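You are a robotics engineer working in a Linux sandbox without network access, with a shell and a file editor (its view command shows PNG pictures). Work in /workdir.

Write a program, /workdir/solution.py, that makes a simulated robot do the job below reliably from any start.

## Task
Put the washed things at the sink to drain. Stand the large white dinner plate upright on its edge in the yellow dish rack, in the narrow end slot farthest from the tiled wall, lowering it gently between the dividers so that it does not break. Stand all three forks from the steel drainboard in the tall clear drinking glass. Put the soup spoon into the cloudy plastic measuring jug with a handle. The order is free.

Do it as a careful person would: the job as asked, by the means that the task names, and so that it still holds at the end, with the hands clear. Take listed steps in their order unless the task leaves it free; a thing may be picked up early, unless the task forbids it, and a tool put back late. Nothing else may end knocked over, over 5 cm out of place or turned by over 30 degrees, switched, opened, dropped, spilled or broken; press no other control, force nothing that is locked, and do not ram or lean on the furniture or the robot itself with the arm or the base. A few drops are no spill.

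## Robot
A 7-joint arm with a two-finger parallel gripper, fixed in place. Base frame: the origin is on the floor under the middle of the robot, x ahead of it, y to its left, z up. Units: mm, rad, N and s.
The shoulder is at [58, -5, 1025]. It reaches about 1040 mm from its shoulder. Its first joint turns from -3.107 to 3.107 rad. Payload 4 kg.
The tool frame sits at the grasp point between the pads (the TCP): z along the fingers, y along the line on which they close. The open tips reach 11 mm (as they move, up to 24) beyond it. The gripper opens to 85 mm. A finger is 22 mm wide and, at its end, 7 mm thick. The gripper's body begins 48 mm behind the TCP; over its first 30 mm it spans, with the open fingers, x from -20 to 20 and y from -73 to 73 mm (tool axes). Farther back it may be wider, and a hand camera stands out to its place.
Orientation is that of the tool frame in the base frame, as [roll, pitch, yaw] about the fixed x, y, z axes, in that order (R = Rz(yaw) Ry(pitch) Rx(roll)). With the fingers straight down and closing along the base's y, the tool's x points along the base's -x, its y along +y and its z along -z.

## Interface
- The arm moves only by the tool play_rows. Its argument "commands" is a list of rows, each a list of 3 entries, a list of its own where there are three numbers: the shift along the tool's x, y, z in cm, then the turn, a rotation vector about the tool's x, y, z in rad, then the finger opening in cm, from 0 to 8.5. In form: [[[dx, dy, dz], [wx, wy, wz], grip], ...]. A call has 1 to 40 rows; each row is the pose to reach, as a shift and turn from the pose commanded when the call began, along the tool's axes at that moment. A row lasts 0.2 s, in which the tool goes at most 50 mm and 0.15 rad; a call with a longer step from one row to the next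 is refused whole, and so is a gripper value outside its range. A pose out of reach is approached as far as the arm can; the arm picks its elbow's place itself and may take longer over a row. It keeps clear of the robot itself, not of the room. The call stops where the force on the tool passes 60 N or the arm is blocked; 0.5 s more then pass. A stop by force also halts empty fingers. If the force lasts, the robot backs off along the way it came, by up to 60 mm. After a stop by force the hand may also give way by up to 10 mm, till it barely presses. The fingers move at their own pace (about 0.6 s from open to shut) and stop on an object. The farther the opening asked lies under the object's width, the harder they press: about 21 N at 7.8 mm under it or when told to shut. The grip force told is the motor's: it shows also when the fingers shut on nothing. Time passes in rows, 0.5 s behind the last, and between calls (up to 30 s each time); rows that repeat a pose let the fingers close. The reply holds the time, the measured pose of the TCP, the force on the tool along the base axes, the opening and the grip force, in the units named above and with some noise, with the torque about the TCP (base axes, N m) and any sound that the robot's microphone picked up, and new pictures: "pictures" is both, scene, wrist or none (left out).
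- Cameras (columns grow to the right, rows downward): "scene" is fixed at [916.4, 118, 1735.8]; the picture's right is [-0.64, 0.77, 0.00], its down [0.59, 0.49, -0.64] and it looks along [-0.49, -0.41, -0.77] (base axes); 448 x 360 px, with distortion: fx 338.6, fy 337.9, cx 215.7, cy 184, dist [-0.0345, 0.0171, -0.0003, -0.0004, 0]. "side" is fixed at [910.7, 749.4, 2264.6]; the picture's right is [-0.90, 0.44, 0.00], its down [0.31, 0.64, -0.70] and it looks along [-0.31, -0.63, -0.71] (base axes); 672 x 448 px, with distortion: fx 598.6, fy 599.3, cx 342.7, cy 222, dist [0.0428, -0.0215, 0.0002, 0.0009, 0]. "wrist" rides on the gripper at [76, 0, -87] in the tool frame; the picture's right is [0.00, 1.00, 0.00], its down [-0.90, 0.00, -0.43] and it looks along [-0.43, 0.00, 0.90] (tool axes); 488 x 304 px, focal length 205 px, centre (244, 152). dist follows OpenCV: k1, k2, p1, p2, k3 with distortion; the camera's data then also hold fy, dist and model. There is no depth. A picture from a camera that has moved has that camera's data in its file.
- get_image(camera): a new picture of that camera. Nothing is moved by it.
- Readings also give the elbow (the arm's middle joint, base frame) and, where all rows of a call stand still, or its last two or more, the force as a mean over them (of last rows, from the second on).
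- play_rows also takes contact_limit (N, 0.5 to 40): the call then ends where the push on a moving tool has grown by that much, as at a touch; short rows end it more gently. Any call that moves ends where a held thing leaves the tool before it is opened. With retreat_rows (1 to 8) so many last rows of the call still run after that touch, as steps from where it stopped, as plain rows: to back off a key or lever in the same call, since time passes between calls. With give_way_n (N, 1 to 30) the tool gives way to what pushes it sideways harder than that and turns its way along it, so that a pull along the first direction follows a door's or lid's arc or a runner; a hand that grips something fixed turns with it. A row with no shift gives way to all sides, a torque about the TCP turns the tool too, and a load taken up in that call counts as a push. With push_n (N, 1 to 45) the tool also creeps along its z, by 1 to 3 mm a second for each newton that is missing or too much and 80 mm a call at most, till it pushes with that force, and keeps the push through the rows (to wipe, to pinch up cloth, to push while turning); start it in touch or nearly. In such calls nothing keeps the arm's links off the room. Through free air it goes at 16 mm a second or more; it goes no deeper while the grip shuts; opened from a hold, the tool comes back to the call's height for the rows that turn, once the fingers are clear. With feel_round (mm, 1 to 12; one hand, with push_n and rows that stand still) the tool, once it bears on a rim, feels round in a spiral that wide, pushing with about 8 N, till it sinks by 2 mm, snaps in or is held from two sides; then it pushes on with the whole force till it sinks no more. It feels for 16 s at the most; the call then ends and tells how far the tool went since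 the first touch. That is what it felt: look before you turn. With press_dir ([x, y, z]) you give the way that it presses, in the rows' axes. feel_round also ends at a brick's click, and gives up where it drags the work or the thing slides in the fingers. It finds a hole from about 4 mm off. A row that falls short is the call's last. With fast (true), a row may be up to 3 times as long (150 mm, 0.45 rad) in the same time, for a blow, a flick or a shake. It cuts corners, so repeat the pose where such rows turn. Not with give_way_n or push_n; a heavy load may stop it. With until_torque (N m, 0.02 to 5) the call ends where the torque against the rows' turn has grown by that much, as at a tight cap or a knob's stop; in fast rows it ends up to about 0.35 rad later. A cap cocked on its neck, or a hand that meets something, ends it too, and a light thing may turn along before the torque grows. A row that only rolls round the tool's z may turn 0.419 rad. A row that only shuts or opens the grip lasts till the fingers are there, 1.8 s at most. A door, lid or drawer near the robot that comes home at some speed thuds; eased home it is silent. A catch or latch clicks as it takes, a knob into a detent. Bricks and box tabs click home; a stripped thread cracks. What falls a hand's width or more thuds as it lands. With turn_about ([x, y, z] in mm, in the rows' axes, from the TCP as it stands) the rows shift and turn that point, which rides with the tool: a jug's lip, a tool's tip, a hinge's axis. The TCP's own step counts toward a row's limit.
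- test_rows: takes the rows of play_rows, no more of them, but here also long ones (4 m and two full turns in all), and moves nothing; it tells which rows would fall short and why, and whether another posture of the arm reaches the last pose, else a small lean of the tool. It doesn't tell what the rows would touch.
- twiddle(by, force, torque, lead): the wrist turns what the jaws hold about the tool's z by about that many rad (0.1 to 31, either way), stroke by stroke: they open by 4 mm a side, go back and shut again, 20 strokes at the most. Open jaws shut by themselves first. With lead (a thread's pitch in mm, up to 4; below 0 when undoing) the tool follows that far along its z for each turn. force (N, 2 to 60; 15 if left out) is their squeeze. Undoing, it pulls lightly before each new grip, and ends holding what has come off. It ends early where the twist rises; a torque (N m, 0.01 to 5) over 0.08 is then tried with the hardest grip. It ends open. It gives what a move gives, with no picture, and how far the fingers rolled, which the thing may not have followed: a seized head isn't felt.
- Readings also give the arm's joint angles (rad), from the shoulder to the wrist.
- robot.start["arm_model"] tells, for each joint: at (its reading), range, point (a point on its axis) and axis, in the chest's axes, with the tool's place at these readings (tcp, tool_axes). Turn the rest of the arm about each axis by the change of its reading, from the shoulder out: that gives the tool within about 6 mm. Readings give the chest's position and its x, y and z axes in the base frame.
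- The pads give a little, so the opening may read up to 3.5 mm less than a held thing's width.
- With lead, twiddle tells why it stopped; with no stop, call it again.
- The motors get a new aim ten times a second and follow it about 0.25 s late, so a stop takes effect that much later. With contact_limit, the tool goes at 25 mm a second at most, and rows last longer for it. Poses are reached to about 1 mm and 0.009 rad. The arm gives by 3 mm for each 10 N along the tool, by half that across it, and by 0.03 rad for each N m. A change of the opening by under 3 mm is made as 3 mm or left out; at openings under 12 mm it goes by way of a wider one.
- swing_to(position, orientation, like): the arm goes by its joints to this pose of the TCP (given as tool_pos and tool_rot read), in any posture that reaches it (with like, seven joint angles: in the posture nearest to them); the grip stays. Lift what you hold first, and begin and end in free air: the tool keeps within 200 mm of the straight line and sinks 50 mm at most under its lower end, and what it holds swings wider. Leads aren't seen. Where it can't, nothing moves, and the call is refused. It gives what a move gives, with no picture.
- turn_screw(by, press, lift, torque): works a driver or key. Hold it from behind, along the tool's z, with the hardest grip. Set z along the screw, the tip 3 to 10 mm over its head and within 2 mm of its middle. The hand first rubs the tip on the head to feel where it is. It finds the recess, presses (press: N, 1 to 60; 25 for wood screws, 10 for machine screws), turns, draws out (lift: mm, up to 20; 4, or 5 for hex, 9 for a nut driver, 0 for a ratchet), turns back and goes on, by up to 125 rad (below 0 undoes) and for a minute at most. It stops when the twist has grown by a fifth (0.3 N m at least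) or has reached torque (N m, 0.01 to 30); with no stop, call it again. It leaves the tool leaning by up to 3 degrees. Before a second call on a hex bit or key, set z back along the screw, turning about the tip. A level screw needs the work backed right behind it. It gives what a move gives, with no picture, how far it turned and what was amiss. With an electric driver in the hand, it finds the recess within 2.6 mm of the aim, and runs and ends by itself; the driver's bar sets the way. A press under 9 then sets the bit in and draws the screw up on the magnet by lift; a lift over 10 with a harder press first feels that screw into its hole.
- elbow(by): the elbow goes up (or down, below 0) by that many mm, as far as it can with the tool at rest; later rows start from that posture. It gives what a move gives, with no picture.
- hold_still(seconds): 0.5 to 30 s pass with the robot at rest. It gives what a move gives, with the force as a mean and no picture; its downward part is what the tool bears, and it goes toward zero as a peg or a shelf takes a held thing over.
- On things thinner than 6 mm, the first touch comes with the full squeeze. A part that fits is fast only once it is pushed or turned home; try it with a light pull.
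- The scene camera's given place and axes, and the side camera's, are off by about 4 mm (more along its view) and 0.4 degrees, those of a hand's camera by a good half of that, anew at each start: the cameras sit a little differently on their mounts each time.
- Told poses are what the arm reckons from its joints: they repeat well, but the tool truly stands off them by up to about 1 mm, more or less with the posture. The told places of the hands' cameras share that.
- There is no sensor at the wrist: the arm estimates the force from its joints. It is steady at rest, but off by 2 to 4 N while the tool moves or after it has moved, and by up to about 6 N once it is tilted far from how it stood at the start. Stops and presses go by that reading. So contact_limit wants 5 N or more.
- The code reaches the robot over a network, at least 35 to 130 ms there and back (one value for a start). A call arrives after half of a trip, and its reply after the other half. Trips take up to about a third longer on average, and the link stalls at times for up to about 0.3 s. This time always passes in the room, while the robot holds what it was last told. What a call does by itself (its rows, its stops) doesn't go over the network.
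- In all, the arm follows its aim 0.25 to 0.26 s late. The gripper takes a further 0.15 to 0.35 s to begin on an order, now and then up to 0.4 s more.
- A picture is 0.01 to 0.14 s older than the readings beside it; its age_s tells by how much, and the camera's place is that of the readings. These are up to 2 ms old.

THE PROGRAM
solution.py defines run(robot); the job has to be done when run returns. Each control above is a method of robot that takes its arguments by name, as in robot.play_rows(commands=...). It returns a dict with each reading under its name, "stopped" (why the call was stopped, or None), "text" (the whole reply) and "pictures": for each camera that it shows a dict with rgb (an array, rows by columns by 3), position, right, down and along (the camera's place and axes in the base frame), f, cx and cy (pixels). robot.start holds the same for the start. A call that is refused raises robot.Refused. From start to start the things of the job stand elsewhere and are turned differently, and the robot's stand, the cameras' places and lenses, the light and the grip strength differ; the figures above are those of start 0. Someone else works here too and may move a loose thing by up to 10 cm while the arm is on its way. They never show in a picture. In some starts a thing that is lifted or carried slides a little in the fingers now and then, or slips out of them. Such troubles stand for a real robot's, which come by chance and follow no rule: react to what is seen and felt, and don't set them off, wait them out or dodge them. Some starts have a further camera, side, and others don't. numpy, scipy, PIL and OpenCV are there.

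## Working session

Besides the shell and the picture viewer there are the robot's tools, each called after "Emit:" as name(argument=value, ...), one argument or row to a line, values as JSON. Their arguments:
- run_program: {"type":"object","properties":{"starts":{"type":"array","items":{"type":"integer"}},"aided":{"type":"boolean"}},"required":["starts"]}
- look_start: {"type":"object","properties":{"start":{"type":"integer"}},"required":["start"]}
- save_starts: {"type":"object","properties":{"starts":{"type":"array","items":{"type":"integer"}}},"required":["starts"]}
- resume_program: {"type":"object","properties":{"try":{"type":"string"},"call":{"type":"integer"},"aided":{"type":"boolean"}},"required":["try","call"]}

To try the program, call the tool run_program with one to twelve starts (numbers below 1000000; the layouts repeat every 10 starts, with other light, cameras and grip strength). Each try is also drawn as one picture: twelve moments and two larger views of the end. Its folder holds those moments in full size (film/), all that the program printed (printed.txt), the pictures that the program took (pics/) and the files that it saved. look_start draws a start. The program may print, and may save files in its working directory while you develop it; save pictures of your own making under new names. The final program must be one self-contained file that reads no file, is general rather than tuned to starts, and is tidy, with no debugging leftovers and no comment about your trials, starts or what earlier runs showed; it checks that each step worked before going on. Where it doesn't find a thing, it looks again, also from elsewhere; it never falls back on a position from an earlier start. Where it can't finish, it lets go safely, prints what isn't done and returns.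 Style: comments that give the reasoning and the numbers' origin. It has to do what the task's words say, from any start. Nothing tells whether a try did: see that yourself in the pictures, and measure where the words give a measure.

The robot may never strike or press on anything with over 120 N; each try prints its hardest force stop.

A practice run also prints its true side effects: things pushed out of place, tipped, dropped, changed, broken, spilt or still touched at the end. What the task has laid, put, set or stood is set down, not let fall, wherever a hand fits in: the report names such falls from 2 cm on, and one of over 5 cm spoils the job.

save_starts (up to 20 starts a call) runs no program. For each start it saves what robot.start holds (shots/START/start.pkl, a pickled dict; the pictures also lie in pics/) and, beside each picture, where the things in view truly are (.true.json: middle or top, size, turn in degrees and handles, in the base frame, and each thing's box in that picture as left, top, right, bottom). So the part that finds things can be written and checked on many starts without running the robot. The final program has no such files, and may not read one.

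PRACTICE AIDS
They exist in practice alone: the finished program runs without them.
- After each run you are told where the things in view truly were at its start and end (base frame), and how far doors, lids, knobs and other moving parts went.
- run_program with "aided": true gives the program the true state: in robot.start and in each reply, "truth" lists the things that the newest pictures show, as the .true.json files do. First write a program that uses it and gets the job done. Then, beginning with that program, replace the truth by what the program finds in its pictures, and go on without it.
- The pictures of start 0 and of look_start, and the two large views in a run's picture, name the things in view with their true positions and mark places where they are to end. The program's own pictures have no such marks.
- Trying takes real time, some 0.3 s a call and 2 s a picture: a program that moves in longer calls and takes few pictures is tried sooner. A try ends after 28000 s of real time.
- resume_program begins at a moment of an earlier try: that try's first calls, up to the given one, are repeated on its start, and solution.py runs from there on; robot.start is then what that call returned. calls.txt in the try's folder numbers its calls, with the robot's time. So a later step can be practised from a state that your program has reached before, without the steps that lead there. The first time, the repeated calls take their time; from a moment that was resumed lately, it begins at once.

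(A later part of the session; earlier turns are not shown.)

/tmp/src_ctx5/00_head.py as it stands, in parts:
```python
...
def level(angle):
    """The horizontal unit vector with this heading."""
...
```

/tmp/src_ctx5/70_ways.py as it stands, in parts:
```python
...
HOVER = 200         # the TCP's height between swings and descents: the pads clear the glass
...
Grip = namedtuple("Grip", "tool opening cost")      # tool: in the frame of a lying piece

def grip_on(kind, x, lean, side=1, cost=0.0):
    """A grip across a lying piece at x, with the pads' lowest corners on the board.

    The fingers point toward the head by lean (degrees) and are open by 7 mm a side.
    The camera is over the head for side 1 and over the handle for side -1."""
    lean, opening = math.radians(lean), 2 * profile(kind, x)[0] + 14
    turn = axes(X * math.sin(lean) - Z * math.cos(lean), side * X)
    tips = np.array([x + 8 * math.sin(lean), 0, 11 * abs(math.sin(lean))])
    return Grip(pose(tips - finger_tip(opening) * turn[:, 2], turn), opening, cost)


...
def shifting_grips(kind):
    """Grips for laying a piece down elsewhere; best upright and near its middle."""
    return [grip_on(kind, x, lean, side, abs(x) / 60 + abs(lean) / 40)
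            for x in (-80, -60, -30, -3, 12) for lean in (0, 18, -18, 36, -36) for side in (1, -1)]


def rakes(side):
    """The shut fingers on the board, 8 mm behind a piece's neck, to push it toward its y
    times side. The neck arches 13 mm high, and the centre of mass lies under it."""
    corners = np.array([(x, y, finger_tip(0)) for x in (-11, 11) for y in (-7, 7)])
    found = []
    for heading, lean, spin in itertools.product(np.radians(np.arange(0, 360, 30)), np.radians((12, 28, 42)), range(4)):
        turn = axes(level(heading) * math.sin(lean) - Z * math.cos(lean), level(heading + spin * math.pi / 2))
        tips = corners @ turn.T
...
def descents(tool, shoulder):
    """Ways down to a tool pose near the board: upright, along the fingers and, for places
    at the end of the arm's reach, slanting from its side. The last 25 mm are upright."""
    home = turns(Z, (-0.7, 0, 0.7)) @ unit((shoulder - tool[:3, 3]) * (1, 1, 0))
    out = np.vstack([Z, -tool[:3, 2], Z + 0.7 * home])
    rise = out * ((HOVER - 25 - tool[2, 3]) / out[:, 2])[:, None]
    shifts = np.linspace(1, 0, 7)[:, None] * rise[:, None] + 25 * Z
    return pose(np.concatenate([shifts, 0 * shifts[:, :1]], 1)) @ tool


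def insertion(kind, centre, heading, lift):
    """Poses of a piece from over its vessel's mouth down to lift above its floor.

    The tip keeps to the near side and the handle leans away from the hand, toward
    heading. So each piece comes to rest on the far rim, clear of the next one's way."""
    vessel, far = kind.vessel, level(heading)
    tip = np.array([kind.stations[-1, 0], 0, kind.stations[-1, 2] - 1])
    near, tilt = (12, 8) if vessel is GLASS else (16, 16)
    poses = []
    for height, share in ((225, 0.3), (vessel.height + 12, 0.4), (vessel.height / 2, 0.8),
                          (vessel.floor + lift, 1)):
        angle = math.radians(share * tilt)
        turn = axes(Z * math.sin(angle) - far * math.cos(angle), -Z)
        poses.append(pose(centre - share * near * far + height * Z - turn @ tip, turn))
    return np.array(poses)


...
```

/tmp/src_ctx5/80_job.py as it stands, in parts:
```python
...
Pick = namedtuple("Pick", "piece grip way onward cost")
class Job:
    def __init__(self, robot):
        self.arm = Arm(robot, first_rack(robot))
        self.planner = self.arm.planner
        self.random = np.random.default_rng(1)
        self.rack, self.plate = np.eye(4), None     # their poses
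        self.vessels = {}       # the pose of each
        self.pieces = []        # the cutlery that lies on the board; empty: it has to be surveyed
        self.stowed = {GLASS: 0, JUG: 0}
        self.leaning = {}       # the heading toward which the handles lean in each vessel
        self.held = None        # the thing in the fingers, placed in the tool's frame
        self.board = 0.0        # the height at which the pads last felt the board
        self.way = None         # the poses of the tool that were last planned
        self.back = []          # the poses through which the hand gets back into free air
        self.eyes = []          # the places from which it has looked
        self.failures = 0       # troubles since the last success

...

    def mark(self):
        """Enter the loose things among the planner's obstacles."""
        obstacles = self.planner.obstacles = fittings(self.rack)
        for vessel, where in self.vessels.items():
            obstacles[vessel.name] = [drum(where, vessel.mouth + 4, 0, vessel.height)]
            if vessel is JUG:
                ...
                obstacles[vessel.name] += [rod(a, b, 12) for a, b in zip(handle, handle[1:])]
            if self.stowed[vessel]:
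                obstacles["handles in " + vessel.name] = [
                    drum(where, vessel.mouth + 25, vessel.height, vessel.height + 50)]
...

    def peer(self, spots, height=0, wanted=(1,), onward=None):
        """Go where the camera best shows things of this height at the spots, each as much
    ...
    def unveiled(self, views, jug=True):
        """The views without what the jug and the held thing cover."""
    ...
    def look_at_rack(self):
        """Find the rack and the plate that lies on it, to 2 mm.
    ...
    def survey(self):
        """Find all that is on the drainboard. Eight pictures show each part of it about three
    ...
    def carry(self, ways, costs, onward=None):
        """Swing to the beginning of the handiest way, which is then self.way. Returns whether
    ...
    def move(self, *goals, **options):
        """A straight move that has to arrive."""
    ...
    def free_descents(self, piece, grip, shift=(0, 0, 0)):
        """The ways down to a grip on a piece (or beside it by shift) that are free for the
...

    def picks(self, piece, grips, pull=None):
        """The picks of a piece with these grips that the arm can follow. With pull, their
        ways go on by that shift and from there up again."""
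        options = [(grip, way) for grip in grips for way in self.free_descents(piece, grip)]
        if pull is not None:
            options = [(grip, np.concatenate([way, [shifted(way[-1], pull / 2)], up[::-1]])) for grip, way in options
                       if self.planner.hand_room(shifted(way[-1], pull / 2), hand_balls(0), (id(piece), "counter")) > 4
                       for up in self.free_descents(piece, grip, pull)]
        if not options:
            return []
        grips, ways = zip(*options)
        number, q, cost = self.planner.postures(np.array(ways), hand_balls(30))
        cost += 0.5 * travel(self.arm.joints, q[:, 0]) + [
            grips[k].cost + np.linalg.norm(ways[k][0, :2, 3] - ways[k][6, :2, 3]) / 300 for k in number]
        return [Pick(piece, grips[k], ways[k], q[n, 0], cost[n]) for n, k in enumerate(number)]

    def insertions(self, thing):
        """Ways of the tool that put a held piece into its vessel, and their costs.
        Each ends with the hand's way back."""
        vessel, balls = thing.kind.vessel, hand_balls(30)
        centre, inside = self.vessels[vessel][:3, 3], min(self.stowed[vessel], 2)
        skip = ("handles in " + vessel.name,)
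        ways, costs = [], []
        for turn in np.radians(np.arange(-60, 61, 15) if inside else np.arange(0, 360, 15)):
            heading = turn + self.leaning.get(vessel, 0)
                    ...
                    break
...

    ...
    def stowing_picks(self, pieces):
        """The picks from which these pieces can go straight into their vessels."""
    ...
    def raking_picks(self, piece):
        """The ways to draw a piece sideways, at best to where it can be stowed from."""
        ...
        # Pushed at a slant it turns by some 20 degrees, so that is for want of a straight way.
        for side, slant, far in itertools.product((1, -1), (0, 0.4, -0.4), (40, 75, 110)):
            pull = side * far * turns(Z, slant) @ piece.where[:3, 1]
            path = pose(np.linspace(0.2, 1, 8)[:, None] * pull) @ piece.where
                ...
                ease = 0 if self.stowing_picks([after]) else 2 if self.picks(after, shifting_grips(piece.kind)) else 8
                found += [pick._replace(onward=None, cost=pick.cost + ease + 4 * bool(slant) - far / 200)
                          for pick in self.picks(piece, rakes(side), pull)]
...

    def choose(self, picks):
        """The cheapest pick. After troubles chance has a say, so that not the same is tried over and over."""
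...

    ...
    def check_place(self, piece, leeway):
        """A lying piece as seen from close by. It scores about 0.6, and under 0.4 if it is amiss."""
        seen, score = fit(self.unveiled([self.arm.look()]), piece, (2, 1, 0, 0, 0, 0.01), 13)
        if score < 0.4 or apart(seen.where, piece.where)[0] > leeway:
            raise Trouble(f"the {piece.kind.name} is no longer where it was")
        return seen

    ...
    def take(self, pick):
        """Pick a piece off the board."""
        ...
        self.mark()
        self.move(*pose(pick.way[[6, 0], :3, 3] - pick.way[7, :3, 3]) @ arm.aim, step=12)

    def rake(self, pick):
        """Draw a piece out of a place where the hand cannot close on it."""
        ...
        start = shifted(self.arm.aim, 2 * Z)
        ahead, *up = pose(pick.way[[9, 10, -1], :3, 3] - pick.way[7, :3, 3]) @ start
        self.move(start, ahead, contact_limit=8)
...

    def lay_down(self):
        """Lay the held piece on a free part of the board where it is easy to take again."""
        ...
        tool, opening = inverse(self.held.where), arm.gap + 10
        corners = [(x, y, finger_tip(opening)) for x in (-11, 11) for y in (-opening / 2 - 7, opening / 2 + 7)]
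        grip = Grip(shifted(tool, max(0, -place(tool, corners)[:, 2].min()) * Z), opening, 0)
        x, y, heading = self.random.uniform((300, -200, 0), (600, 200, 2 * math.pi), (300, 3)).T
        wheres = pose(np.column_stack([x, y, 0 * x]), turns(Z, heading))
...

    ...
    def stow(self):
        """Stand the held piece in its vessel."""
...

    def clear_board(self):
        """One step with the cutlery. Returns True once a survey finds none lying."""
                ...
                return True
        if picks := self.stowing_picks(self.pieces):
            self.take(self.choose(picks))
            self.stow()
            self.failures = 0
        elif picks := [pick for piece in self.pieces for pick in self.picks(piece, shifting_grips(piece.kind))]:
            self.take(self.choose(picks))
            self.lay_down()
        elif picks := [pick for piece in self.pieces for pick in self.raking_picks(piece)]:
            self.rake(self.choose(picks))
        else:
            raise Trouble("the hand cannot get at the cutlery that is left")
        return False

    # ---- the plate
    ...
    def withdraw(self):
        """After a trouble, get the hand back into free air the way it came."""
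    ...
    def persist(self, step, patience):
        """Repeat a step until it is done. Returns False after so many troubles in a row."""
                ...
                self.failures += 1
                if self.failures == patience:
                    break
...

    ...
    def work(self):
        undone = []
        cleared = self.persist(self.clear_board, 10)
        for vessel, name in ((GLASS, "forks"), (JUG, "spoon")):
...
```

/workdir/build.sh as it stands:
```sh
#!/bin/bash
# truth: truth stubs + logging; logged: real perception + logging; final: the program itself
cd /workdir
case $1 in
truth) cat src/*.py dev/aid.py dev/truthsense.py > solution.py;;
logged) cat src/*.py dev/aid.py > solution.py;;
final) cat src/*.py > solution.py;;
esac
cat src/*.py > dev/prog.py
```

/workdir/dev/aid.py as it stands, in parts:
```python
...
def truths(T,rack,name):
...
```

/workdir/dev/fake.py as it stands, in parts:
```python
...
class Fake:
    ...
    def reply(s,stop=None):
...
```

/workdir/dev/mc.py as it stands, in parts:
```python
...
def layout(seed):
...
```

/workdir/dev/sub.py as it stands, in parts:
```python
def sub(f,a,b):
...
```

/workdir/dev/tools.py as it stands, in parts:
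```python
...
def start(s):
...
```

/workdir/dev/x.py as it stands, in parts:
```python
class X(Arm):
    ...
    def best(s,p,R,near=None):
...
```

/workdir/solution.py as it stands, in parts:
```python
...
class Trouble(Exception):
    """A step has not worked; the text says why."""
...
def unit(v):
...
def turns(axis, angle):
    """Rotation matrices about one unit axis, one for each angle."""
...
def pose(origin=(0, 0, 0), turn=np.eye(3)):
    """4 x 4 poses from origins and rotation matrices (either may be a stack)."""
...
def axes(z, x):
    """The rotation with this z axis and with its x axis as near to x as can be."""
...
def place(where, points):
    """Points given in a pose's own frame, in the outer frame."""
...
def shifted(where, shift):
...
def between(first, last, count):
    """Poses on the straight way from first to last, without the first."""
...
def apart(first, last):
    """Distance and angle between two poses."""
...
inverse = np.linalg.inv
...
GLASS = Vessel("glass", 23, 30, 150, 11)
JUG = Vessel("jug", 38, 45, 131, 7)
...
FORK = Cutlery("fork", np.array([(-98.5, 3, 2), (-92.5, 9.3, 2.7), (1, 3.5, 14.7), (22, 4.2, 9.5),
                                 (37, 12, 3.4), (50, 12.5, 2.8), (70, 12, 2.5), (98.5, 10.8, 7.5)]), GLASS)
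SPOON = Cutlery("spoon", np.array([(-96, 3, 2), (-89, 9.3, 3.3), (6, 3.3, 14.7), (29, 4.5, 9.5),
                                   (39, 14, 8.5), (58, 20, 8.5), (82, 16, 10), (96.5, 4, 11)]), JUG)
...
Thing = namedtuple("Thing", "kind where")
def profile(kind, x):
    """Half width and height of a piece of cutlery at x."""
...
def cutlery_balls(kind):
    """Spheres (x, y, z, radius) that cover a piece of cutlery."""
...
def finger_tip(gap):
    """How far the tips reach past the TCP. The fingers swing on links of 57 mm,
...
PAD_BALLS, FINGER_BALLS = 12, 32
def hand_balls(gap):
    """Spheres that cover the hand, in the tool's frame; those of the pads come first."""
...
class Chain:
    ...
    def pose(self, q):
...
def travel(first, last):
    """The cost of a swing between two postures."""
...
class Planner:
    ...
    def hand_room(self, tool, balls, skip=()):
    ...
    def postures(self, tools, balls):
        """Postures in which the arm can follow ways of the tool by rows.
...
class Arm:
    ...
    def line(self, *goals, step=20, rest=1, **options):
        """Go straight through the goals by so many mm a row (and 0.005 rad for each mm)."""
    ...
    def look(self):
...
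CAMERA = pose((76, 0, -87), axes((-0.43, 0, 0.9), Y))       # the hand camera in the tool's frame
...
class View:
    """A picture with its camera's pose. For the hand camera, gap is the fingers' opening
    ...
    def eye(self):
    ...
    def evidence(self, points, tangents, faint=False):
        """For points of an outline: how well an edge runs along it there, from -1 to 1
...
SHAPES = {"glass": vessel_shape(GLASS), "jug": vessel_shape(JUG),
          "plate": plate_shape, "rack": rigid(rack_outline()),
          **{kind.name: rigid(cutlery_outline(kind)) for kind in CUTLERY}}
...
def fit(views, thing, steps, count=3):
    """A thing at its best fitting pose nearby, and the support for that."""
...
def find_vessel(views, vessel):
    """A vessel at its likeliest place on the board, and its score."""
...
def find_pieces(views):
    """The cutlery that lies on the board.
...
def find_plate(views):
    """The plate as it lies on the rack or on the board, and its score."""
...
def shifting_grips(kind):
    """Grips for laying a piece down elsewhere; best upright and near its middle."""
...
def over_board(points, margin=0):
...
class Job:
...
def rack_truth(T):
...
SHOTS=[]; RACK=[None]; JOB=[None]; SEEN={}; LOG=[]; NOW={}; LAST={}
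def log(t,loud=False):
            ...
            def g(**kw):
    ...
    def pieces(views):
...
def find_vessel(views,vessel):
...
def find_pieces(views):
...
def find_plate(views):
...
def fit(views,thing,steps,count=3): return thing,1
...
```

```bash
cd /workdir && cat dev/sub.py && cat > t.py <<'E'
import sys; sys.path.insert(0,'dev')
from sub import sub
sub('70_ways.py','''def grip_on(kind, x, lean, side=1, cost=0.0):
    """A grip across a lying piece at x, with the pads' lowest corners on the board.

    The fingers point toward the head by lean (degrees) and are open by 7 mm a side.
    The camera is over the head for side 1 and over the handle for side -1."""
    lean, opening = math.radians(lean), 2 * profile(kind, x)[0] + 14
    turn = axes(X * math.sin(lean) - Z * math.cos(lean), side * X)
    tips = np.array([x + 8 * math.sin(lean), 0, 11 * abs(math.sin(lean))])
    return Grip(pose(tips - finger_tip(opening) * turn[:, 2], turn), opening, cost)
''','''def lowest_corner(tool, opening):
    """The height of the pads' lowest corner."""
    corners = [(x, side * (opening / 2 + 7), finger_tip(opening)) for x in (-11, 11) for side in (-1, 1)]
    return place(tool, corners)[:, 2].min()


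def grip_on(kind, x, lean, side=1, roll=0, cost=0.0):
    """A grip across a lying piece at x, with the pads' lowest corners on the board.

    The fingers point toward the head by lean, are turned about the piece by roll (both in
    degrees) and are open by 7 mm a side. The camera is over the head for side 1 and over
    the handle for side -1."""
    half, top = profile(kind, x)
    lean, opening = math.radians(lean), 2 * half + 14
    turn = axes(X * math.sin(lean) - Z * math.cos(lean), side * X)
    tips = np.array([x + 8 * math.sin(lean), 0, 11 * abs(math.sin(lean))])
    spine = pose((top - 1) * Z)
    tool = (spine @ pose(turn=turns(X, math.radians(roll))) @ inverse(spine)
            @ pose(tips - finger_tip(opening) * turn[:, 2], turn))
    return Grip(shifted(tool, -lowest_corner(tool, opening) * Z), opening, cost)
''')
sub('70_ways.py','''    """Grips for laying a piece down elsewhere; best upright and near its middle."""
    return [grip_on(kind, x, lean, side, abs(x) / 60 + abs(lean) / 40)
            for x in (-80, -60, -30, -3, 12) for lean in (0, 18, -18, 36, -36) for side in (1, -1)]
''','''    """Grips for laying a piece down elsewhere; best upright and near its middle.

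    Rolled, the hand keeps off what stands beside the piece. The pads hold up to 18 degrees
    of that, but only where the piece arches so high that the upper one still covers it."""
    grips = []
    for x, lean, side, roll in itertools.product((-80, -62, -45, -28, -3, 12), range(-45, 46, 9), (1, -1),
                                                 (0, 8, -8, 15, -15)):
        half, top = profile(kind, x)
        if not roll or (2 * half + 14) * math.sin(math.radians(abs(roll))) < top - 4:
            grips.append(grip_on(kind, x, lean, side, roll, abs(x) / 60 + abs(lean) / 40 + abs(roll) / 5))
    return grips
''')
sub('70_ways.py','''    """Ways down to a tool pose near the board: upright, along the fingers and, for places
    at the end of the arm's reach, slanting from its side. The last 25 mm are upright."""
    home = turns(Z, (-0.7, 0, 0.7)) @ unit((shoulder - tool[:3, 3]) * (1, 1, 0))
    out = np.vstack([Z, -tool[:3, 2], Z + 0.7 * home])
    rise = out * ((HOVER - 25 - tool[2, 3]) / out[:, 2])[:, None]
    shifts = np.linspace(1, 0, 7)[:, None] * rise[:, None] + 25 * Z
    return pose(np.concatenate([shifts, 0 * shifts[:, :1]], 1)) @ tool
''','''    """Ways down to a tool pose near the board, of eight poses each; the last 25 mm are upright.

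    They run straight down or along the fingers. For places at the end of the arm's reach
    they slant from its side, or begin with the hand leaning toward it."""
    low = shifted(tool, 25 * Z)
    homes = turns(Z, (-0.7, 0, 0.7)) @ unit((shoulder - tool[:3, 3]) * (1, 1, 0))
    tops = [shifted(low, out * (HOVER - low[2, 3]) / out[2]) for out in (Z, -tool[:3, 2], *(Z + 0.7 * homes))]
    tops += [pose(tops[0][:3, 3], turns(np.cross(Z, home), lean) @ tool[:3, :3])
             for home, lean in zip(homes[[0, 1, 1, 2]], (0.6, 0.35, 0.65, 0.6))]
    return np.array([[top, *between(top, low, 6), tool] for top in tops])
''')
s=open('src/80_job.py').read()
a=s.index('    def picks(self'); b=s.index('    def insertions(self')
s=s[:a]+'''    def picks(self, piece, grips, pull=None):
        """Picks of a piece that the arm can follow, with the best of these grips that have any.
        With pull, their ways go on by that shift and from there up again."""
        planner, balls = self.planner, hand_balls(grips[0].opening)
        tools = piece.where @ np.array([grip.tool for grip in grips])[:, None]
        if pull is not None:
            tools = pose(np.outer((0, 0.5, 1), pull)) @ tools
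        free = np.nonzero(planner.hand_room(tools, balls[PAD_BALLS:], (id(piece),)).min(1) > 4)[0]
        grips = sorted((grips[k] for k in set(free[planner.postures(tools[free], balls)[0]])),
                       key=lambda grip: grip.cost)
        for first in range(0, len(grips), 8):
            options = [(grip, way) for grip in grips[first:first + 8] for way in self.free_descents(piece, grip)]
            if pull is not None:
                options = [(grip, np.concatenate([way, [shifted(way[-1], pull / 2)], up[::-1]])) for grip, way in options
                           for up in self.free_descents(piece, grip, pull)]
            if options:
                number, q, cost = planner.postures(np.array([way for _, way in options]), hand_balls(30))
                cost += 0.5 * travel(self.arm.joints, q[:, 0])
                extra = [grip.cost + slant(way) for grip, way in options]
                if len(number):
                    return [Pick(piece, *options[k], q[n, 0], cost[n] + extra[k]) for n, k in enumerate(number)]
        return []

'''+s[b:]
open('src/80_job.py','w').write(s)
sub('70_ways.py','''def insertion(kind''','''def slant(way):
    """The cost of a descent for not being plainly upright."""
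    return np.linalg.norm(way[0, :2, 3] - way[6, :2, 3]) / 300 + apart(way[0], way[6])[1]


def insertion(kind''')
sub('80_job.py','''for side, slant, far in itertools.product((1, -1), (0, 0.4, -0.4), (40, 75, 110)):
            pull = side * far * turns(Z, slant) @ piece.where[:3, 1]''','''for side, skew, far in itertools.product((1, -1), (0, 0.4, -0.4), (40, 75, 110)):
            pull = side * far * turns(Z, skew) @ piece.where[:3, 1]''')
sub('80_job.py','4 * bool(slant)','4 * bool(skew)')
sub('80_job.py','''self.move(*pose(pick.way[[6, 0], :3, 3] - pick.way[7, :3, 3]) @ arm.aim, step=12)''','''self.move(*pick.way[[6, 0]] @ inverse(pick.way[7]) @ arm.aim, step=12)''')
sub('80_job.py','''ahead, *up = pose(pick.way[[9, 10, -1], :3, 3] - pick.way[7, :3, 3]) @ start''','''ahead, *up = pick.way[[9, 10, -1]] @ inverse(pick.way[7]) @ start''')
sub('80_job.py','''        corners = [(x, y, finger_tip(opening)) for x in (-11, 11) for y in (-opening / 2 - 7, opening / 2 + 7)]
        grip = Grip(shifted(tool, max(0, -place(tool, corners)[:, 2].min()) * Z), opening, 0)
''','''        grip = Grip(shifted(tool, max(0, -lowest_corner(tool, opening)) * Z), opening, 0)
''')
E
python t.py && ./build.sh truth && cp solution.py /tmp/mc/ && cat > dev/vis.py <<'E'
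import sys; sys.path.insert(0,'/workdir/dev')
from mc import *
f=Fake(0); pic=dict(f.start['pictures']['wrist'])
def seen(kind,tool,gap):
    c=tool@CAMERA; p=dict(pic); p.update(position=c[:3,3],right=c[:3,0],down=c[:3,1],along=c[:3,2])
    v=View(p,gap); return v.evidence(*SHAPES[kind.name](np.eye(4),v.eye))[1].mean()
for kind in (FORK,SPOON):
  for side in (1,-1):
    print(kind.name,side)
    for x in (-80,-62,-45,-28,-3,12,45,65):
        print(x,' '.join(f'{min(seen(kind,shifted(g.tool,z*Z),g.opening) for z in (1,25)):.2f}' for g in [grip_on(kind,x,l,side) for l in range(-45,46,9)]))
for side in (1,):
    r=rakes(side); v=[min(seen(FORK,shifted(g.tool,z*Z),0) for z in (1,25)) for g in r]; print(len(r),np.sort(v).round(2))
E
python dev/vis.py
```

```text
def sub(f,a,b):
    f='/workdir/src/'+f; s=open(f).read(); assert s.count(a)==1,(f,a,s.count(a)); open(f,'w').write(s.replace(a,b))
fork 1
-80 0.43 0.41 0.41 0.41 0.43 0.43 0.46 0.50 0.57 0.80 1.00
-62 0.50 0.48 0.48 0.48 0.50 0.50 0.54 0.60 0.78 0.91 1.00
-45 0.57 0.54 0.54 0.57 0.59 0.69 0.73 0.80 0.87 1.00 1.00
-28 0.76 0.73 0.73 0.78 0.78 0.80 0.84 0.91 0.94 0.90 0.88
-3 0.96 0.91 0.91 0.92 0.96 0.96 0.94 0.86 0.83 0.81 0.79
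12 1.00 1.00 1.00 1.00 1.00 1.00 0.86 0.81 0.79 0.77 0.74
45 1.00 1.00 1.00 1.00 1.00 0.81 0.72 0.68 0.66 0.66 0.63
65 1.00 1.00 1.00 1.00 1.00 0.72 0.66 0.61 0.59 0.59 0.57
fork -1
-80 0.30 0.32 0.32 0.34 0.38 0.46 0.89 1.00 1.00 1.00 1.00
-62 0.37 0.37 0.39 0.41 0.46 0.69 0.96 1.00 1.00 1.00 1.00
-45 0.41 0.43 0.44 0.50 0.57 0.82 1.00 1.00 1.00 1.00 1.00
-28 0.48 0.50 0.54 0.66 0.78 0.91 1.00 1.00 1.00 1.00 1.00
-3 0.69 0.72 0.78 0.84 0.91 1.00 0.94 0.90 0.90 0.90 0.90
12 0.73 0.76 0.80 0.90 0.90 0.86 0.85 0.79 0.80 0.79 0.86
45 1.00 1.00 0.86 0.81 0.79 0.77 0.77 0.76 0.74 0.74 0.77
65 1.00 0.87 0.79 0.74 0.72 0.70 0.70 0.70 0.70 0.70 0.70
spoon 1
-80 0.56 0.56 0.56 0.56 0.56 0.56 0.59 0.61 0.70 0.80 0.93
-62 0.64 0.61 0.61 0.61 0.64 0.64 0.70 0.73 0.79 0.87 1.00
-45 0.73 0.73 0.73 0.73 0.76 0.76 0.79 0.81 0.84 0.96 1.00
-28 0.81 0.79 0.79 0.81 0.81 0.81 0.84 0.87 0.93 0.87 0.84
-3 0.93 0.90 0.90 0.90 0.93 0.93 0.97 0.84 0.79 0.76 0.76
12 0.95 1.00 1.00 1.00 1.00 1.00 0.82 0.76 0.73 0.70 0.67
45 0.98 1.00 1.00 1.00 1.00 0.75 0.64 0.59 0.56 0.53 0.53
65 1.00 1.00 1.00 1.00 0.96 0.63 0.53 0.50 0.47 0.44 0.44
spoon -1
-80 0.39 0.41 0.42 0.44 0.50 0.58 0.81 1.00 1.00 1.00 1.00
-62 0.47 0.47 0.50 0.53 0.59 0.72 0.89 1.00 1.00 1.00 1.00
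-45 0.53 0.56 0.56 0.61 0.70 0.79 1.00 1.00 1.00 1.00 1.00
-28 0.61 0.63 0.67 0.73 0.76 0.82 0.98 0.98 0.93 0.94 0.91
-3 0.67 0.67 0.67 0.67 0.70 0.83 0.83 0.77 0.73 0.72 0.80
12 0.67 0.67 0.67 0.67 0.65 0.64 0.64 0.61 0.62 0.67 0.70
45 1.00 1.00 0.84 0.76 0.73 0.70 0.70 0.70 0.67 0.67 0.70
65 1.00 0.84 0.73 0.67 0.64 0.61 0.61 0.61 0.59 0.61 0.61
108 [0.13 0.22 0.28 0.29 0.3  0.31 0.31 0.31 0.32 0.32 0.33 0.33 0.33 0.33
 0.34 0.34 0.34 0.34 0.35 0.36 0.37 0.37 0.38 0.38 0.38 0.38 0.39 0.41
 0.41 0.42 0.43 0.46 0.49 0.49 0.49 0.51 0.52 0.52 0.52 0.53 0.54 0.56
 0.56 0.56 0.56 0.57 0.57 0.57 0.58 0.58 0.58 0.58 0.58 0.58 0.59 0.59
 0.6  0.6  0.6  0.61 0.61 0.62 0.62 0.62 0.63 0.63 0.65 0.65 0.65 0.66
 0.67 0.7  0.7  0.71 0.72 0.72 0.73 0.78 0.79 0.84 0.84 0.89 0.89 0.89
 0.9  0.9  0.9  0.95 0.96 0.98 0.98 0.99 1.   1.   1.   1.   1.   1.
 1.   1.   1.   1.   1.   1.   1.   1.   1.   1.  ]
```

```bash
cd /workdir && cat > t.py <<'E'
import sys; sys.path.insert(0,'dev')
from sub import sub
sub('80_job.py','''        """A lying piece as seen from close by. It scores about 0.6, and under 0.4 if it is amiss."""
        seen, score = fit(self.unveiled([self.arm.look()]), piece, (2, 1, 0, 0, 0, 0.01), 13)
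        if score < 0.4 or apart(seen.where, piece.where)[0] > leeway:
''','''        """A lying piece as seen from close by. In full view it scores about 0.65, and under 0.4
        if it is amiss; the bar sinks as the hand and the jug hide more of it."""
        view, = self.unveiled([self.arm.look()])
        shown = view.evidence(*SHAPES[piece.kind.name](piece.where, view.eye))[1].mean()
        if shown < 0.2:
            return piece
        seen, score = fit([view], piece, (2, 1, 0, 0, 0, 0.01), 13)
        if score < 0.5 * shown / (shown + 0.25) or apart(seen.where, piece.where)[0] > leeway:
''')
sub('80_job.py','''        if picks := self.stowing_picks(self.pieces):
            self.take(self.choose(picks))
            self.stow()
            self.failures = 0
        elif picks := [pick for piece in self.pieces for pick in self.picks(piece, shifting_grips(piece.kind))]:
            self.take(self.choose(picks))
            self.lay_down()
        elif picks := [pick for piece in self.pieces for pick in self.raking_picks(piece)]:
            self.rake(self.choose(picks))
        else:
            raise Trouble("the hand cannot get at the cutlery that is left")
        return False
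''','''        # The spoon's handle would stand out of the jug and bar ways to the forks. So the spoon
        # waits, unless the forks give so much trouble that it may be what hems them in.
        forks = [piece for piece in self.pieces if piece.kind.vessel is GLASS and self.failures < 4]
        if not (self.advance(forks) or self.advance(self.pieces)):
            raise Trouble("the hand cannot get at the cutlery that is left")
        return False
''')
sub('80_job.py','''    def clear_board(self):''','''    def advance(self, pieces):
        """Stow one of these pieces, or else bring one to a better place. Returns False if none can be got at."""
        if picks := self.stowing_picks(pieces):
            self.take(self.choose(picks))
            self.stow()
            self.failures = 0
        elif picks := [pick for piece in pieces for pick in self.picks(piece, shifting_grips(piece.kind))]:
            self.take(self.choose(picks))
            self.lay_down()
        elif picks := [pick for piece in pieces for pick in self.raking_picks(piece)]:
            self.rake(self.choose(picks))
            self.failures += 1
        return bool(picks)

    def clear_board(self):''')
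sub('80_job.py','if self.failures == patience:','if self.failures >= patience:')
sub('80_job.py','self.persist(self.clear_board, 10)','self.persist(self.clear_board, 12)')
sub('80_job.py','# troubles since the last success','# troubles and rakes since the last success')
E
python t.py && ./build.sh truth && cp solution.py /tmp/mc/ && cat > dev/access.py <<'E'
"""how can each piece of random layouts be got at, alone with the vessels?"""
import sys; sys.path.insert(0,'/workdir/dev')
from mc import *
import time
def setup(seed):
    f,text=layout(seed); S.RACK[0]=rack_truth(f.T); j=S.JOB[0]=Job(f)
    class V: picture={'truth':f.T}
    j.plate=find_plate([V])[0].where; j.vessels={v:find_vessel([V],v)[0].where for v in (GLASS,JUG)}
    return j,find_pieces([V])
SG={k.name:shifting_grips(k) for k in (FORK,SPOON)}
if __name__=='__main__':
  for seed in range(int(sys.argv[1]),int(sys.argv[2])):
    j,P=setup(seed)
    for k,p in enumerate(P):
        j.pieces=[p]; j.stowed={GLASS:1,JUG:0}; j.mark(); t=time.process_time()
        r=j.picks(p,SG[p.kind.name])
        if r:
            b=min(r,key=lambda x:x.cost); roll=abs(math.degrees(math.asin(b.grip.tool[2,1])))
            a='S' if roll<1 else f'roll{roll:.0f}'
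        else:
            r=j.raking_picks(p); a='-' if not r else f'rake{min(x.cost for x in r):.0f}'
        if a!='S': print(seed,k,a,p.kind.name,p.where[:2,3].round(),round(math.degrees(math.atan2(p.where[1,0],p.where[0,0]))),'jug',j.vessels[JUG][:2,3].round(),round(math.degrees(math.atan2(*j.vessels[JUG][1::-1,0]))),'glass',j.vessels[GLASS][:2,3].round(),'sh',j.planner.chain.points[1][:2].round(),f'{time.process_time()-t:.0f}s',flush=True)
E
export OMP_NUM_THREADS=1 OPENBLAS_NUM_THREADS=1
(timeout 550 python dev/access.py 0 50 > /tmp/acc_a.txt 2>&1 &  timeout 550 python dev/access.py 50 100 > /tmp/acc_b.txt 2>&1; wait); cat /tmp/acc_a.txt /tmp/acc_b.txt | awk '{print $3}' | sort | uniq -c; cat /tmp/acc_a.txt /tmp/acc_b.txt | grep -v roll
```

```text
     13 -
      1 rake1
      1 rake3
     22 roll15
     35 roll8
0 2 - fork [606. 172.] -51 jug [468. 143.] -23 glass [ 318. -204.] sh [ 290. -552.] 2s
15 1 - fork [458. 145.] 149 jug [453.  48.] -101 glass [ 394. -120.] sh [ 290. -552.] 5s
17 3 rake3 spoon [637.  15.] -95 jug [371.  76.] 154 glass [303. -62.] sh [ 290. -552.] 35s
27 2 - fork [332. 198.] -35 jug [316.  72.] -20 glass [ 324. -182.] sh [ 289. -602.] 4s
35 2 - fork [346. 123.] -4 jug [489.  29.] -8 glass [344.  42.] sh [ 240. -552.] 3s
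41 3 - spoon [619. 173.] -73 jug [554.  80.] -176 glass [ 388. -180.] sh [ 340. -551.] 0s
42 2 - fork [627. -20.] 102 jug [535.   7.] 162 glass [341.  21.] sh [ 289. -602.] 0s
44 2 rake1 fork [ 639. -126.] 93 jug [317. 197.] 59 glass [ 316. -103.] sh [ 340. -551.] 9s
45 3 - spoon [406. 110.] -49 jug [423. 225.] -73 glass [354.  -5.] sh [ 290. -552.] 2s
47 3 - spoon [634. 130.] 109 jug [552.  44.] 72 glass [386. -87.] sh [ 289. -602.] 2s
59 1 - fork [ 331. -126.] 43 jug [311.  24.] 2 glass [ 396. -183.] sh [ 290. -552.] 2s
69 3 - spoon [360. 101.] 170 jug [482. 184.] -14 glass [354.  23.] sh [ 289. -602.] 3s
81 2 - fork [343. 192.] -168 jug [439. 115.] 168 glass [310.  36.] sh [ 289. -602.] 1s
85 1 - fork [633. 183.] -105 jug [533. 175.] 83 glass [346. -88.] sh [ 290. -552.] 0s
95 3 - spoon [332. 168.] -142 jug [387.  90.] 58 glass [ 408. -153.] sh [ 340. -551.] 1s
```

```bash
cd /workdir && cat > dev/acc3.py <<'E'
import sys; sys.path.insert(0,'/workdir/dev')
from access import *
cases=[(0,2),(15,1),(27,2),(35,2),(41,3),(42,2),(45,3),(47,3),(59,1),(69,3),(81,2),(85,1),(95,3)]
def G(kind,xs,leans,rolls,check=True):
    out=[]
    for x,lean,side,roll in itertools.product(xs,leans,(1,-1),rolls):
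        half,top=profile(kind,x)
        if not roll or not check or (2*half+14)*math.sin(math.radians(abs(roll)))<top-4: out.append(grip_on(kind,x,lean,side,roll,abs(lean)/40+abs(roll)/5))
    return out
def presses(kind):
    out=[]
    for x,h,lean,spin in itertools.product((-88,-50,0,50),np.radians(np.arange(0,360,30)),np.radians((12,28,42)),range(4)):
        turn=axes(level(h)*math.sin(lean)-Z*math.cos(lean),level(h+spin*math.pi/2))
        out.append(Grip(pose(np.array([x,0,profile(kind,x)[1]+5])-24*turn[:,2],turn),0,0))
    return out
xs=(-80,-62,-45,-28,-3,12); L=range(-45,46,9); R=(0,8,-8,15,-15)
for seed,k in cases[int(sys.argv[1])::2]:
    j,P=setup(seed); p=P[k]; j.pieces=[p]; res={}
    j.stowed={GLASS:0,JUG:0}; j.mark(); res['empty']=j.picks(p,SG[p.kind.name])
    j.stowed={GLASS:1,JUG:0}; j.mark()
    res['head']=j.picks(p,G(p.kind,(45,62,80),L,R))
    res['end']=j.picks(p,G(p.kind,(-90,),L,R))
    res['lean60']=j.picks(p,G(p.kind,xs,(-60,-53,53,60),R))
    res['roll25']=j.picks(p,G(p.kind,(-15,-3,8),L,(20,-20,25,-25),False))
    res['press']=j.picks(p,presses(p.kind))
    o=j.planner.obstacles.pop('jug'); res['nojug']=j.picks(p,SG[p.kind.name]); j.mark()
    j.planner.obstacles.pop('glass'); j.planner.obstacles.pop('handles in glass'); res['noglass']=j.picks(p,SG[p.kind.name])
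    print(seed,k,p.kind.name,p.where[:2,3].round(),[n for n in res if res[n]],flush=True)
E
export OMP_NUM_THREADS=1 OPENBLAS_NUM_THREADS=1
(timeout 550 python dev/acc3.py 0 > /tmp/a.txt 2>&1 &  timeout 550 python dev/acc3.py 1 > /tmp/b.txt 2>&1; wait); cat /tmp/a.txt /tmp/b.txt | sort -n
```

```text
0 2 fork [606. 172.] ['nojug']
15 1 fork [458. 145.] ['head', 'roll25', 'press', 'nojug']
27 2 fork [332. 198.] ['head', 'lean60', 'press', 'nojug']
35 2 fork [346. 123.] ['empty', 'end', 'press', 'noglass']
41 3 spoon [619. 173.] ['press', 'nojug']
42 2 fork [627. -20.] ['press', 'nojug']
45 3 spoon [406. 110.] ['empty', 'head', 'lean60', 'roll25', 'press', 'nojug', 'noglass']
47 3 spoon [634. 130.] []
59 1 fork [ 331. -126.] ['empty', 'press', 'noglass']
69 3 spoon [360. 101.] ['empty', 'press', 'noglass']
81 2 fork [343. 192.] []
85 1 fork [633. 183.] ['head', 'press', 'nojug']
95 3 spoon [332. 168.] ['press', 'nojug']
```

```bash
cd /workdir && grep -A14 "at x -80" runs/011_start40/log.txt | cut -c1-170; grep -h "  board" runs/01[34]*/log.txt | awk '{print $4}' | sort -n | uniq -c | tr '\n' ' '; python - <<'E'
import json
import sys; sys.path.insert(0,'/workdir/dev')
from mc import *
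for n in range(10):
    f=Fake(n); rack=rack_truth(f.T)
    print(n,'; '.join(f"{name} {c[:2].round()} {(math.degrees(y)+180)%360-180:.0f}" for name in ('glass','jug','fork','spoon') for c,y,t in truths(f.T,rack,name)))
E
```

```text
[160 t373] TAKE fork [604. -67.] -87deg at x -80 lean 0 cost 2.9
[164 t378]   come_down  0.65 fork [603. -68.   7.] err [-1.4 -0.5  0.4] -0.2deg
[166 t387]   come_down  0.66 fork [604. -67.   7.] err [-0.5  0.6  0.4] -0.1deg
[170 t393]   come_down  0.64 fork [604. -66.   7.] err [-0.5  1.   0.4] -0.1deg
[172 t396] take STOP stopped in row 5: the held thing left the tool; th F [0.9, -0.7, 0.7] z 63.6 gap 0.0
[172 t396] !! take: the fork has slipped out of the fingers
[172 t396]   board 0.1 gap 0.0
[173 t404] SURVEY
[201 t469]   locate refit_vessel 0.60 jug [398. 153.  65.] err [-1.2 -1.4  0. ] tilt 0
[201 t469]   piece 0.70 fork [604. -65.   7.] err [-0.   0.8  0.4] 0.1deg
[201 t469]   locate refit_vessel 0.48 glass [352. -21.  75.] err [-0.6  2.7  0. ] tilt 0
[201 t469] RAKE fork [604. -65.] -88deg at x 3 lean 12 cost 2.3
[204 t502]   come_down  0.49 fork [605. -67.   7.] err [ 0.3 -1.4  0.4] 0.3deg
[206 t511]   come_down  0.60 fork [605. -66.   7.] err [0.6 0.2 0.4] 0.4deg
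[210 t517]   come_down  0.48 fork [604. -64.   7.] err [-0.1  2.4  0.4] 0.2deg
      1 -1.1       1 -0.7       1 -0.6       6 -0.5       2 -0.4      10 -0.3      15 -0.2       9 -0.1       5 -0.0      12 0.0      16 0.1       6 0.2       2 0.3       1 0.4 0 glass [356. -23.] -120; jug [402. 155.] 70; fork [552.  32.] -85; fork [608. -65.] -87; fork [ 470. -130.] -177; spoon [ 474. -192.] 0
1 glass [ 288. -123.] 4; jug [329. 237.] -156; fork [511. 117.] -83; fork [371.  18.] -39; fork [609. -54.] 101; spoon [ 431. -158.] 15
2 glass [ 294. -163.] -103; jug [284. 260.] -91; fork [420. 161.] 56; fork [ 467. -100.] 176; fork [612. -96.] 87; spoon [ 475. -192.] 0
3 glass [ 308. -218.] 98; jug [334.   3.] -180; fork [593.  71.] 58; fork [477. -62.] 0; fork [ 386. -129.] 1; spoon [ 480. -216.] 8
4 glass [316. -69.] -38; jug [317. 212.] -10; fork [584.  68.] 30; fork [421.  23.] -103; fork [ 569. -158.] 12; spoon [ 353. -223.] 176
5 glass [325. -86.] -25; jug [557. 112.] -153; fork [477.   2.] 0; fork [477. -63.] 0; fork [ 634. -139.] -71; spoon [ 474. -193.] 0
6 glass [ 308. -200.] 129; jug [416. 133.] -168; fork [554.  12.] -1; fork [477. -62.] 0; fork [ 477. -127.] 0; spoon [ 474. -193.] 0
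7 glass [ 322. -108.] 143; jug [345. 174.] -18; fork [536.  83.] 69; fork [338.  16.] -149; fork [ 477. -129.] 0; spoon [ 474. -193.] 0
8 glass [ 317. -202.] -58; jug [384. 193.] -69; fork [584. 146.] -142; fork [342. -22.] 178; fork [431. -81.] -171; spoon [ 474. -193.] 0
9 glass [310. -94.] 101; jug [484. -14.] 179; fork [618. 182.] 100; fork [375. 131.] 144; fork [ 511. -129.] 9; spoon [ 474. -193.] 0
```

```bash
cd /workdir && cat > t.py <<'E'
import sys; sys.path.insert(0,'dev')
from sub import sub
sub('80_job.py','''        # The spoon's handle would stand out of the jug and bar ways to the forks. So the spoon
        # waits, unless the forks give so much trouble that it may be what hems them in.
        forks = [piece for piece in self.pieces if piece.kind.vessel is GLASS and self.failures < 4]
        if not (self.advance(forks) or self.advance(self.pieces)):
''','''        # Handles that stand out of the vessels bar ways to what lies behind them. So that comes
        # first and the spoon last, unless troubles hint that it is what hems a fork in.
        forks = [piece for piece in self.pieces if piece.kind.vessel is GLASS]
        groups = [self.urgent(), forks] if self.failures < 4 else []
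        if not any(self.advance(pieces) for pieces in groups + [self.pieces]):
''')
sub('80_job.py','''    def choose(self''','''    def urgent(self):
        """The pieces that can be taken now, but no more once handles stand out of both vessels."""
        self.mark(filled=True)
        barred = [piece for piece in self.pieces if not self.picks(piece, shifting_grips(piece.kind))]
        self.mark()
        return [piece for piece in barred if self.picks(piece, shifting_grips(piece.kind))]

    def choose(self''')
sub('80_job.py','''    def mark(self):
        """Enter the loose things among the planner's obstacles."""''','''    def mark(self, filled=False):
        """Enter the loose things among the planner's obstacles; filled: as if both vessels held something."""''')
sub('80_job.py','''            if self.stowed[vessel]:
                obstacles["handles''','''            if filled or self.stowed[vessel]:
                obstacles["handles''')
E
python t.py && cat > dev/exp1.py <<'E'

# ---- experiment: rolled / head grips and press-and-drag
def press_grip(kind,x,heading,lean,spin):
    corners=np.array([(a,b,finger_tip(0)) for a in(-11,11) for b in(-7,7)])
    heading,lean=math.radians(heading),math.radians(lean)
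    turn=axes(level(heading)*math.sin(lean)-Z*math.cos(lean),level(heading+spin*math.pi/2))
    tips=corners@turn.T; edge=tips[np.argsort(tips[:,2])[:2]].mean(0)
    return Grip(pose((x,0,profile(kind,x)[1])-edge,turn),0,0)
def true_piece(job,near):
    job.arm.look(); best=None
    for c,yaw,t in truths(SHOTS[-1]['truth'],job.arm.to_base,near.kind.name):
        if c[2]<30 and (best is None or np.linalg.norm(c-near.where[:3,3])<np.linalg.norm(best[0]-near.where[:3,3])): best=(c,yaw,t)
    return Thing(near.kind,pose(best[0]*(1,1,0),turns(Z,best[1]))),best[2]['tilt']
def swap(job,old,new):
    job.pieces=[p for p in job.pieces if p is not old]+[new]; job.mark(); return new
def work(job):
    arm=job.arm; job.look_at_rack(); job.survey()
    fork=min((p for p in job.pieces if p.kind is FORK),key=lambda p:p.where[0,3]); spoon=[p for p in job.pieces if p.kind is SPOON][0]
    cur={'fork':fork,'spoon':spoon}
    def drag(name,x,heading,lean,spin,far):
        p=cur[name]
        for h in (heading,heading+180,heading+90,heading-90):
            g=press_grip(p.kind,x,h,lean,spin); picks=[]
            for a in job.random.permutation(np.arange(0,360,30)):
                pull=far*p.where[:3,:3]@level(math.radians(a)); path=pose(np.linspace(.2,1,8)[:,None]*pull)@p.where
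                if job.planner.hand_room(path,cutlery_balls(p.kind),(id(p),'counter')).min()>10 and over_board(place(path[-1],[100*X,-100*X]),25).all() and path[-1,0,3]<560:
                    picks=job.picks(p,[g],pull)
                    if picks: break
            if picks: break
        if not picks: return log(f'DRAG {name} {x,heading,lean,spin} none',True)
        pick=job.choose(picks); arm.grip(0); job.carry(pick.way[None],0); job.back=pick.way[[6,0]]
        job.move(pick.way[6],contact_limit=8); seen=job.check_place(p,14); tool=seen.where@g.tool
        job.move(shifted(tool,6*Z),contact_limit=8); arm.line(shifted(tool,-6*Z),step=1,contact_limit=5); z0=arm.tool[2,3]-tool[2,3]; f0=arm.force
        arm.line(arm.aim,shifted(arm.aim,pull),step=8,push_n=10,press_dir=(-arm.aim[2,:3]).tolist()); z1=arm.tool[2,3]-tool[2,3]; f1=arm.force; st=arm.reply['stopped']
        job.move(*pick.way[[10,-1]],step=10)
        new,tilt=true_piece(job,Thing(p.kind,shifted(p.where,pull)))
        d=inverse(p.where)@new.where
        log(f'DRAG {name} x{x} h{h} lean{lean} spin{spin} pull {(pull@p.where[:3,:3])[:2].round()} got {d[:2,3].round()} turn {math.degrees(math.atan2(d[1,0],d[0,0])):.0f} tilt {tilt} z {z0:.1f} {z1:.1f} F {f0.round()} {f1.round()} {st}',True)
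        cur[name]=swap(job,p,new)
    def grab(name,x,lean,roll):
        p=cur[name]; picks=job.picks(p,[grip_on(p.kind,x,l,s,r) for l in (lean,-lean) for s in(1,-1) for r in (roll,-roll)])
        if not picks: return log(f'GRAB {name} {x,lean,roll} none',True)
        try:
            job.take(job.choose(picks)); gap=arm.gap; job.lay_down(); bel=job.pieces[-1]
        except Trouble as e:
            log(f'GRAB {name} {x,lean,roll} TROUBLE {e}',True); job.withdraw()
            if job.held: job.lay_down()
            job.peer(p.where[:3,3]); cur[name]=swap(job,p,true_piece(job,p)[0]); return
        new,tilt=true_piece(job,bel); d=inverse(bel.where)@new.where
        log(f'GRAB {name} {x,lean,roll} gap {gap:.1f} err {d[:2,3].round()} turn {math.degrees(math.atan2(d[1,0],d[0,0])):.0f} tilt {tilt}',True)
        cur[name]=swap(job,bel,new)
    for f,a in [(grab,('fork',-3,0,15)),(grab,('fork',-28,36,15)),(grab,('fork',12,45,15)),(grab,('fork',-45,18,8)),(grab,('fork',-80,27,0)),(grab,('fork',45,27,0)),(grab,('fork',62,9,0)),
                (grab,('spoon',-3,36,15)),(grab,('spoon',58,27,0)),
                (drag,('fork',0,90,28,0,60)),(drag,('fork',0,0,28,1,60)),(drag,('fork',0,60,42,3,60)),(drag,('fork',-50,30,12,2,60)),(drag,('fork',-85,120,42,1,60)),(drag,('fork',50,150,28,0,60)),(drag,('fork',-50,90,42,1,60)),
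                (drag,('spoon',6,90,42,1,60)),(drag,('spoon',-50,30,28,0,60))]:
        try: f(*a)
        except Exception as e: log(f'{a} EXC {traceback.format_exc()[-300:]}',True); job.withdraw()
Job.work=work
E
./build.sh truth && cat dev/exp1.py >> solution.py && timeout 500 python dev/fake.py 0 2>&1 | tail -30; ./build.sh logged && cat dev/exp1.py >> solution.py
```

```text
[51 t54] GRAB fork (-3, 0, 15) gap 7.5 err [-0.  0.] turn 0 tilt 0
[69 t71] GRAB fork (-28, 36, 15) gap 11.8 err [ 0. -0.] turn 0 tilt 0
[86 t89] GRAB fork (12, 45, 15) gap 7.0 err [-0.  0.] turn -0 tilt 0
[105 t109] GRAB fork (-45, 18, 8) gap 13.3 err [0. 0.] turn 0 tilt 0
[122 t127] GRAB fork (-80, 27, 0) gap 9.0 err [-96. -49.] turn -173 tilt 0
[122 t127] GRAB fork (45, 27, 0) none
[122 t127] GRAB fork (62, 9, 0) none
[140 t147] GRAB spoon (-3, 36, 15) gap 8.7 err [0. 0.] turn -0 tilt 0
[158 t164] GRAB spoon (58, 27, 0) gap 24.9 err [-0. -0.] turn -0 tilt 0
[158 t164] DRAG fork (0, 90, 28, 0) none
[158 t164] DRAG fork (0, 0, 28, 1) none
[158 t164] DRAG fork (0, 60, 42, 3) none
[158 t164] DRAG fork (-50, 30, 12, 2) none
[158 t164] DRAG fork (-85, 120, 42, 1) none
[158 t164] DRAG fork (50, 150, 28, 0) none
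[158 t164] DRAG fork (-50, 90, 42, 1) none
RAKED [ 35. -49.   0.]
[169 t181] DRAG spoon x6 h90 lean42 spin1 pull [30. 52.] got [26. 45.] turn 0 tilt 0 z -6.0 -6.0 F [0. 0. 0.] [0. 0. 0.] None
RAKED [49. 35.  0.]
[179 t197] DRAG spoon x-50 h30 lean28 spin0 pull [-52.  30.] got [-45.  26.] turn 0 tilt 0 z -6.0 -6.0 F [0. 0. 0.] [0. 0. 0.] None
[179 t197] END pictures 37 cpu 26
```

Emit:
run_program(
  starts=[0],
  aided=true,
)

```text
start 0: the program ran to its end; ended at 615 s after 256 calls; force stops 0; side effects: none; picture: runs/015_start0/film.png
truly, at the start (base frame, mm): dinner plate middle [594.0, -283.0, 945.0], turned -135.0 degrees; dish rack's front slot top [580.0, -116.0, 861.0], turned -135.0 degrees; fork middle [322.0, -639.0, 857.0], turned 140.0 degrees; tall glass middle [422.0, -462.0, 925.0], turned 105.0 degrees; fork middle [214.0, -610.0, 857.0], turned 138.0 degrees; fork middle [266.0, -466.0, 857.0], turned 48.0 degrees; soup spoon middle [219.0, -425.0, 857.0], turned -135.0 degrees; measuring jug middle [515.0, -620.0, 915.0], turned -65.0 degrees
truly, at the end (base frame, mm): dinner plate middle [594.0, -283.0, 945.0], turned -135.0 degrees; dish rack's front slot top [580.0, -116.0, 861.0], turned -135.0 degrees; fork middle [322.0, -639.0, 857.0], turned 140.0 degrees; tall glass middle [422.0, -462.0, 925.0], turned 105.0 degrees; fork middle [214.0, -610.0, 857.0], turned 138.0 degrees; fork middle [257.0, -459.0, 857.0], turned 30.0 degrees; soup spoon middle [435.0, -699.0, 857.0], turned -51.0 degrees; measuring jug middle [515.0, -620.0, 915.0], turned -65.0 degrees; dishwasher hood middle [-46.0, -839.0, 1088.0], turned to -0.0 degrees (shut 0.0, open 56.0)
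truly, parts that move: spray gun lever turns from 0 (shut) to 11 (open) degrees: -0 at the start, -0 to -0 on the way, -0 at the end; mixer tap lever turns from 0 (shut) to 48 (open) degrees: 0 at the start, 0 to 0 on the way, 0 at the end; dishwasher hood turns from 0 (shut) to 56 (open) degrees: -0 at the start, -0 to -0 on the way, -0 at the end; hood casing slides from 0 (shut) to 420 (open) mm: -0 at the start, -0 to -0 on the way, -0 at the end
[52 t123] GRAB fork (-3, 0, 15) gap 11.6 err [-0.  2.] turn -2 tilt 0
[70 t167] GRAB fork (-28, 36, 15) gap 12.9 err [2. 2.] turn -0 tilt 0
[90 t218] GRAB fork (12, 45, 15) gap 9.2 err [-2.  2.] turn -0 tilt 0
[107 t261] GRAB fork (-45, 18, 8) gap 14.5 err [-2. -1.] turn -0 tilt 0
[126 t312] GRAB fork (-80, 27, 0) gap 16.5 err [ 1. -1.] turn -1 tilt 0
[143 t352] GRAB fork (45, 27, 0) gap 24.1 err [1. 0.] turn -0 tilt 0
[143 t352] GRAB fork (62, 9, 0) none
[168 t385] GRAB spoon (-3, 36, 15) TROUBLE the arm finds no place to lay the spoon down
[179 t412] GRAB spoon (58, 27, 0) none
[189 t439] DRAG fork x0 h0 lean28 spin0 pull [-52.  30.] got [-53.  30.] turn -0 tilt 0 z -0.9 -1.1 F [ 0. -1.  1.] [ 0.  2. 10.] None
[199 t465] DRAG fork x0 h0 lean28 spin1 pull [-30. -52.] got [-32. -50.] turn 5 tilt 0 z -2.2 -2.3 F [ 0. -0. -1.] [-2. -1. 10.] None
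[210 t494] DRAG fork x0 h240 lean42 spin3 pull [-0. 60.] got [-0. 58.] turn 19 tilt 0 z -2.3 -2.8 F [-2.  1. -1.] [1. 5. 9.] None
[223 t529] DRAG fork x-50 h30 lean12 spin2 pull [30. 52.] got [27. 65.] turn 19 tilt 0 z -0.1 -0.3 F [1. 1. 0.] [ 3.  3. 10.] None
[233 t553] DRAG fork x-85 h120 lean42 spin1 pull [-52. -30.] got [-50. -30.] turn 0 tilt 0 z -1.4 -1.4 F [-2.  3.  2.] [-5.  3. 10.] None
[244 t582] DRAG fork x50 h330 lean28 spin0 pull [52. 30.] got [50. 27.] turn 5 tilt 0 z 6.1 5.6 F [-0. -1. -1.] [ 5. -0.  9.] None
[256 t615] DRAG fork x-50 h270 lean42 spin1 pull [-52. -30.] got [-51. -31.] turn -1 tilt 0 z -0.7 -0.9 F [-1. -1.  0.] [-1. -0. 10.] None
[256 t615] DRAG spoon (6, 90, 42, 1) none
[256 t615] DRAG spoon (-50, 30, 28, 0) none
[256 t615] END pictures 48 cpu 76
```

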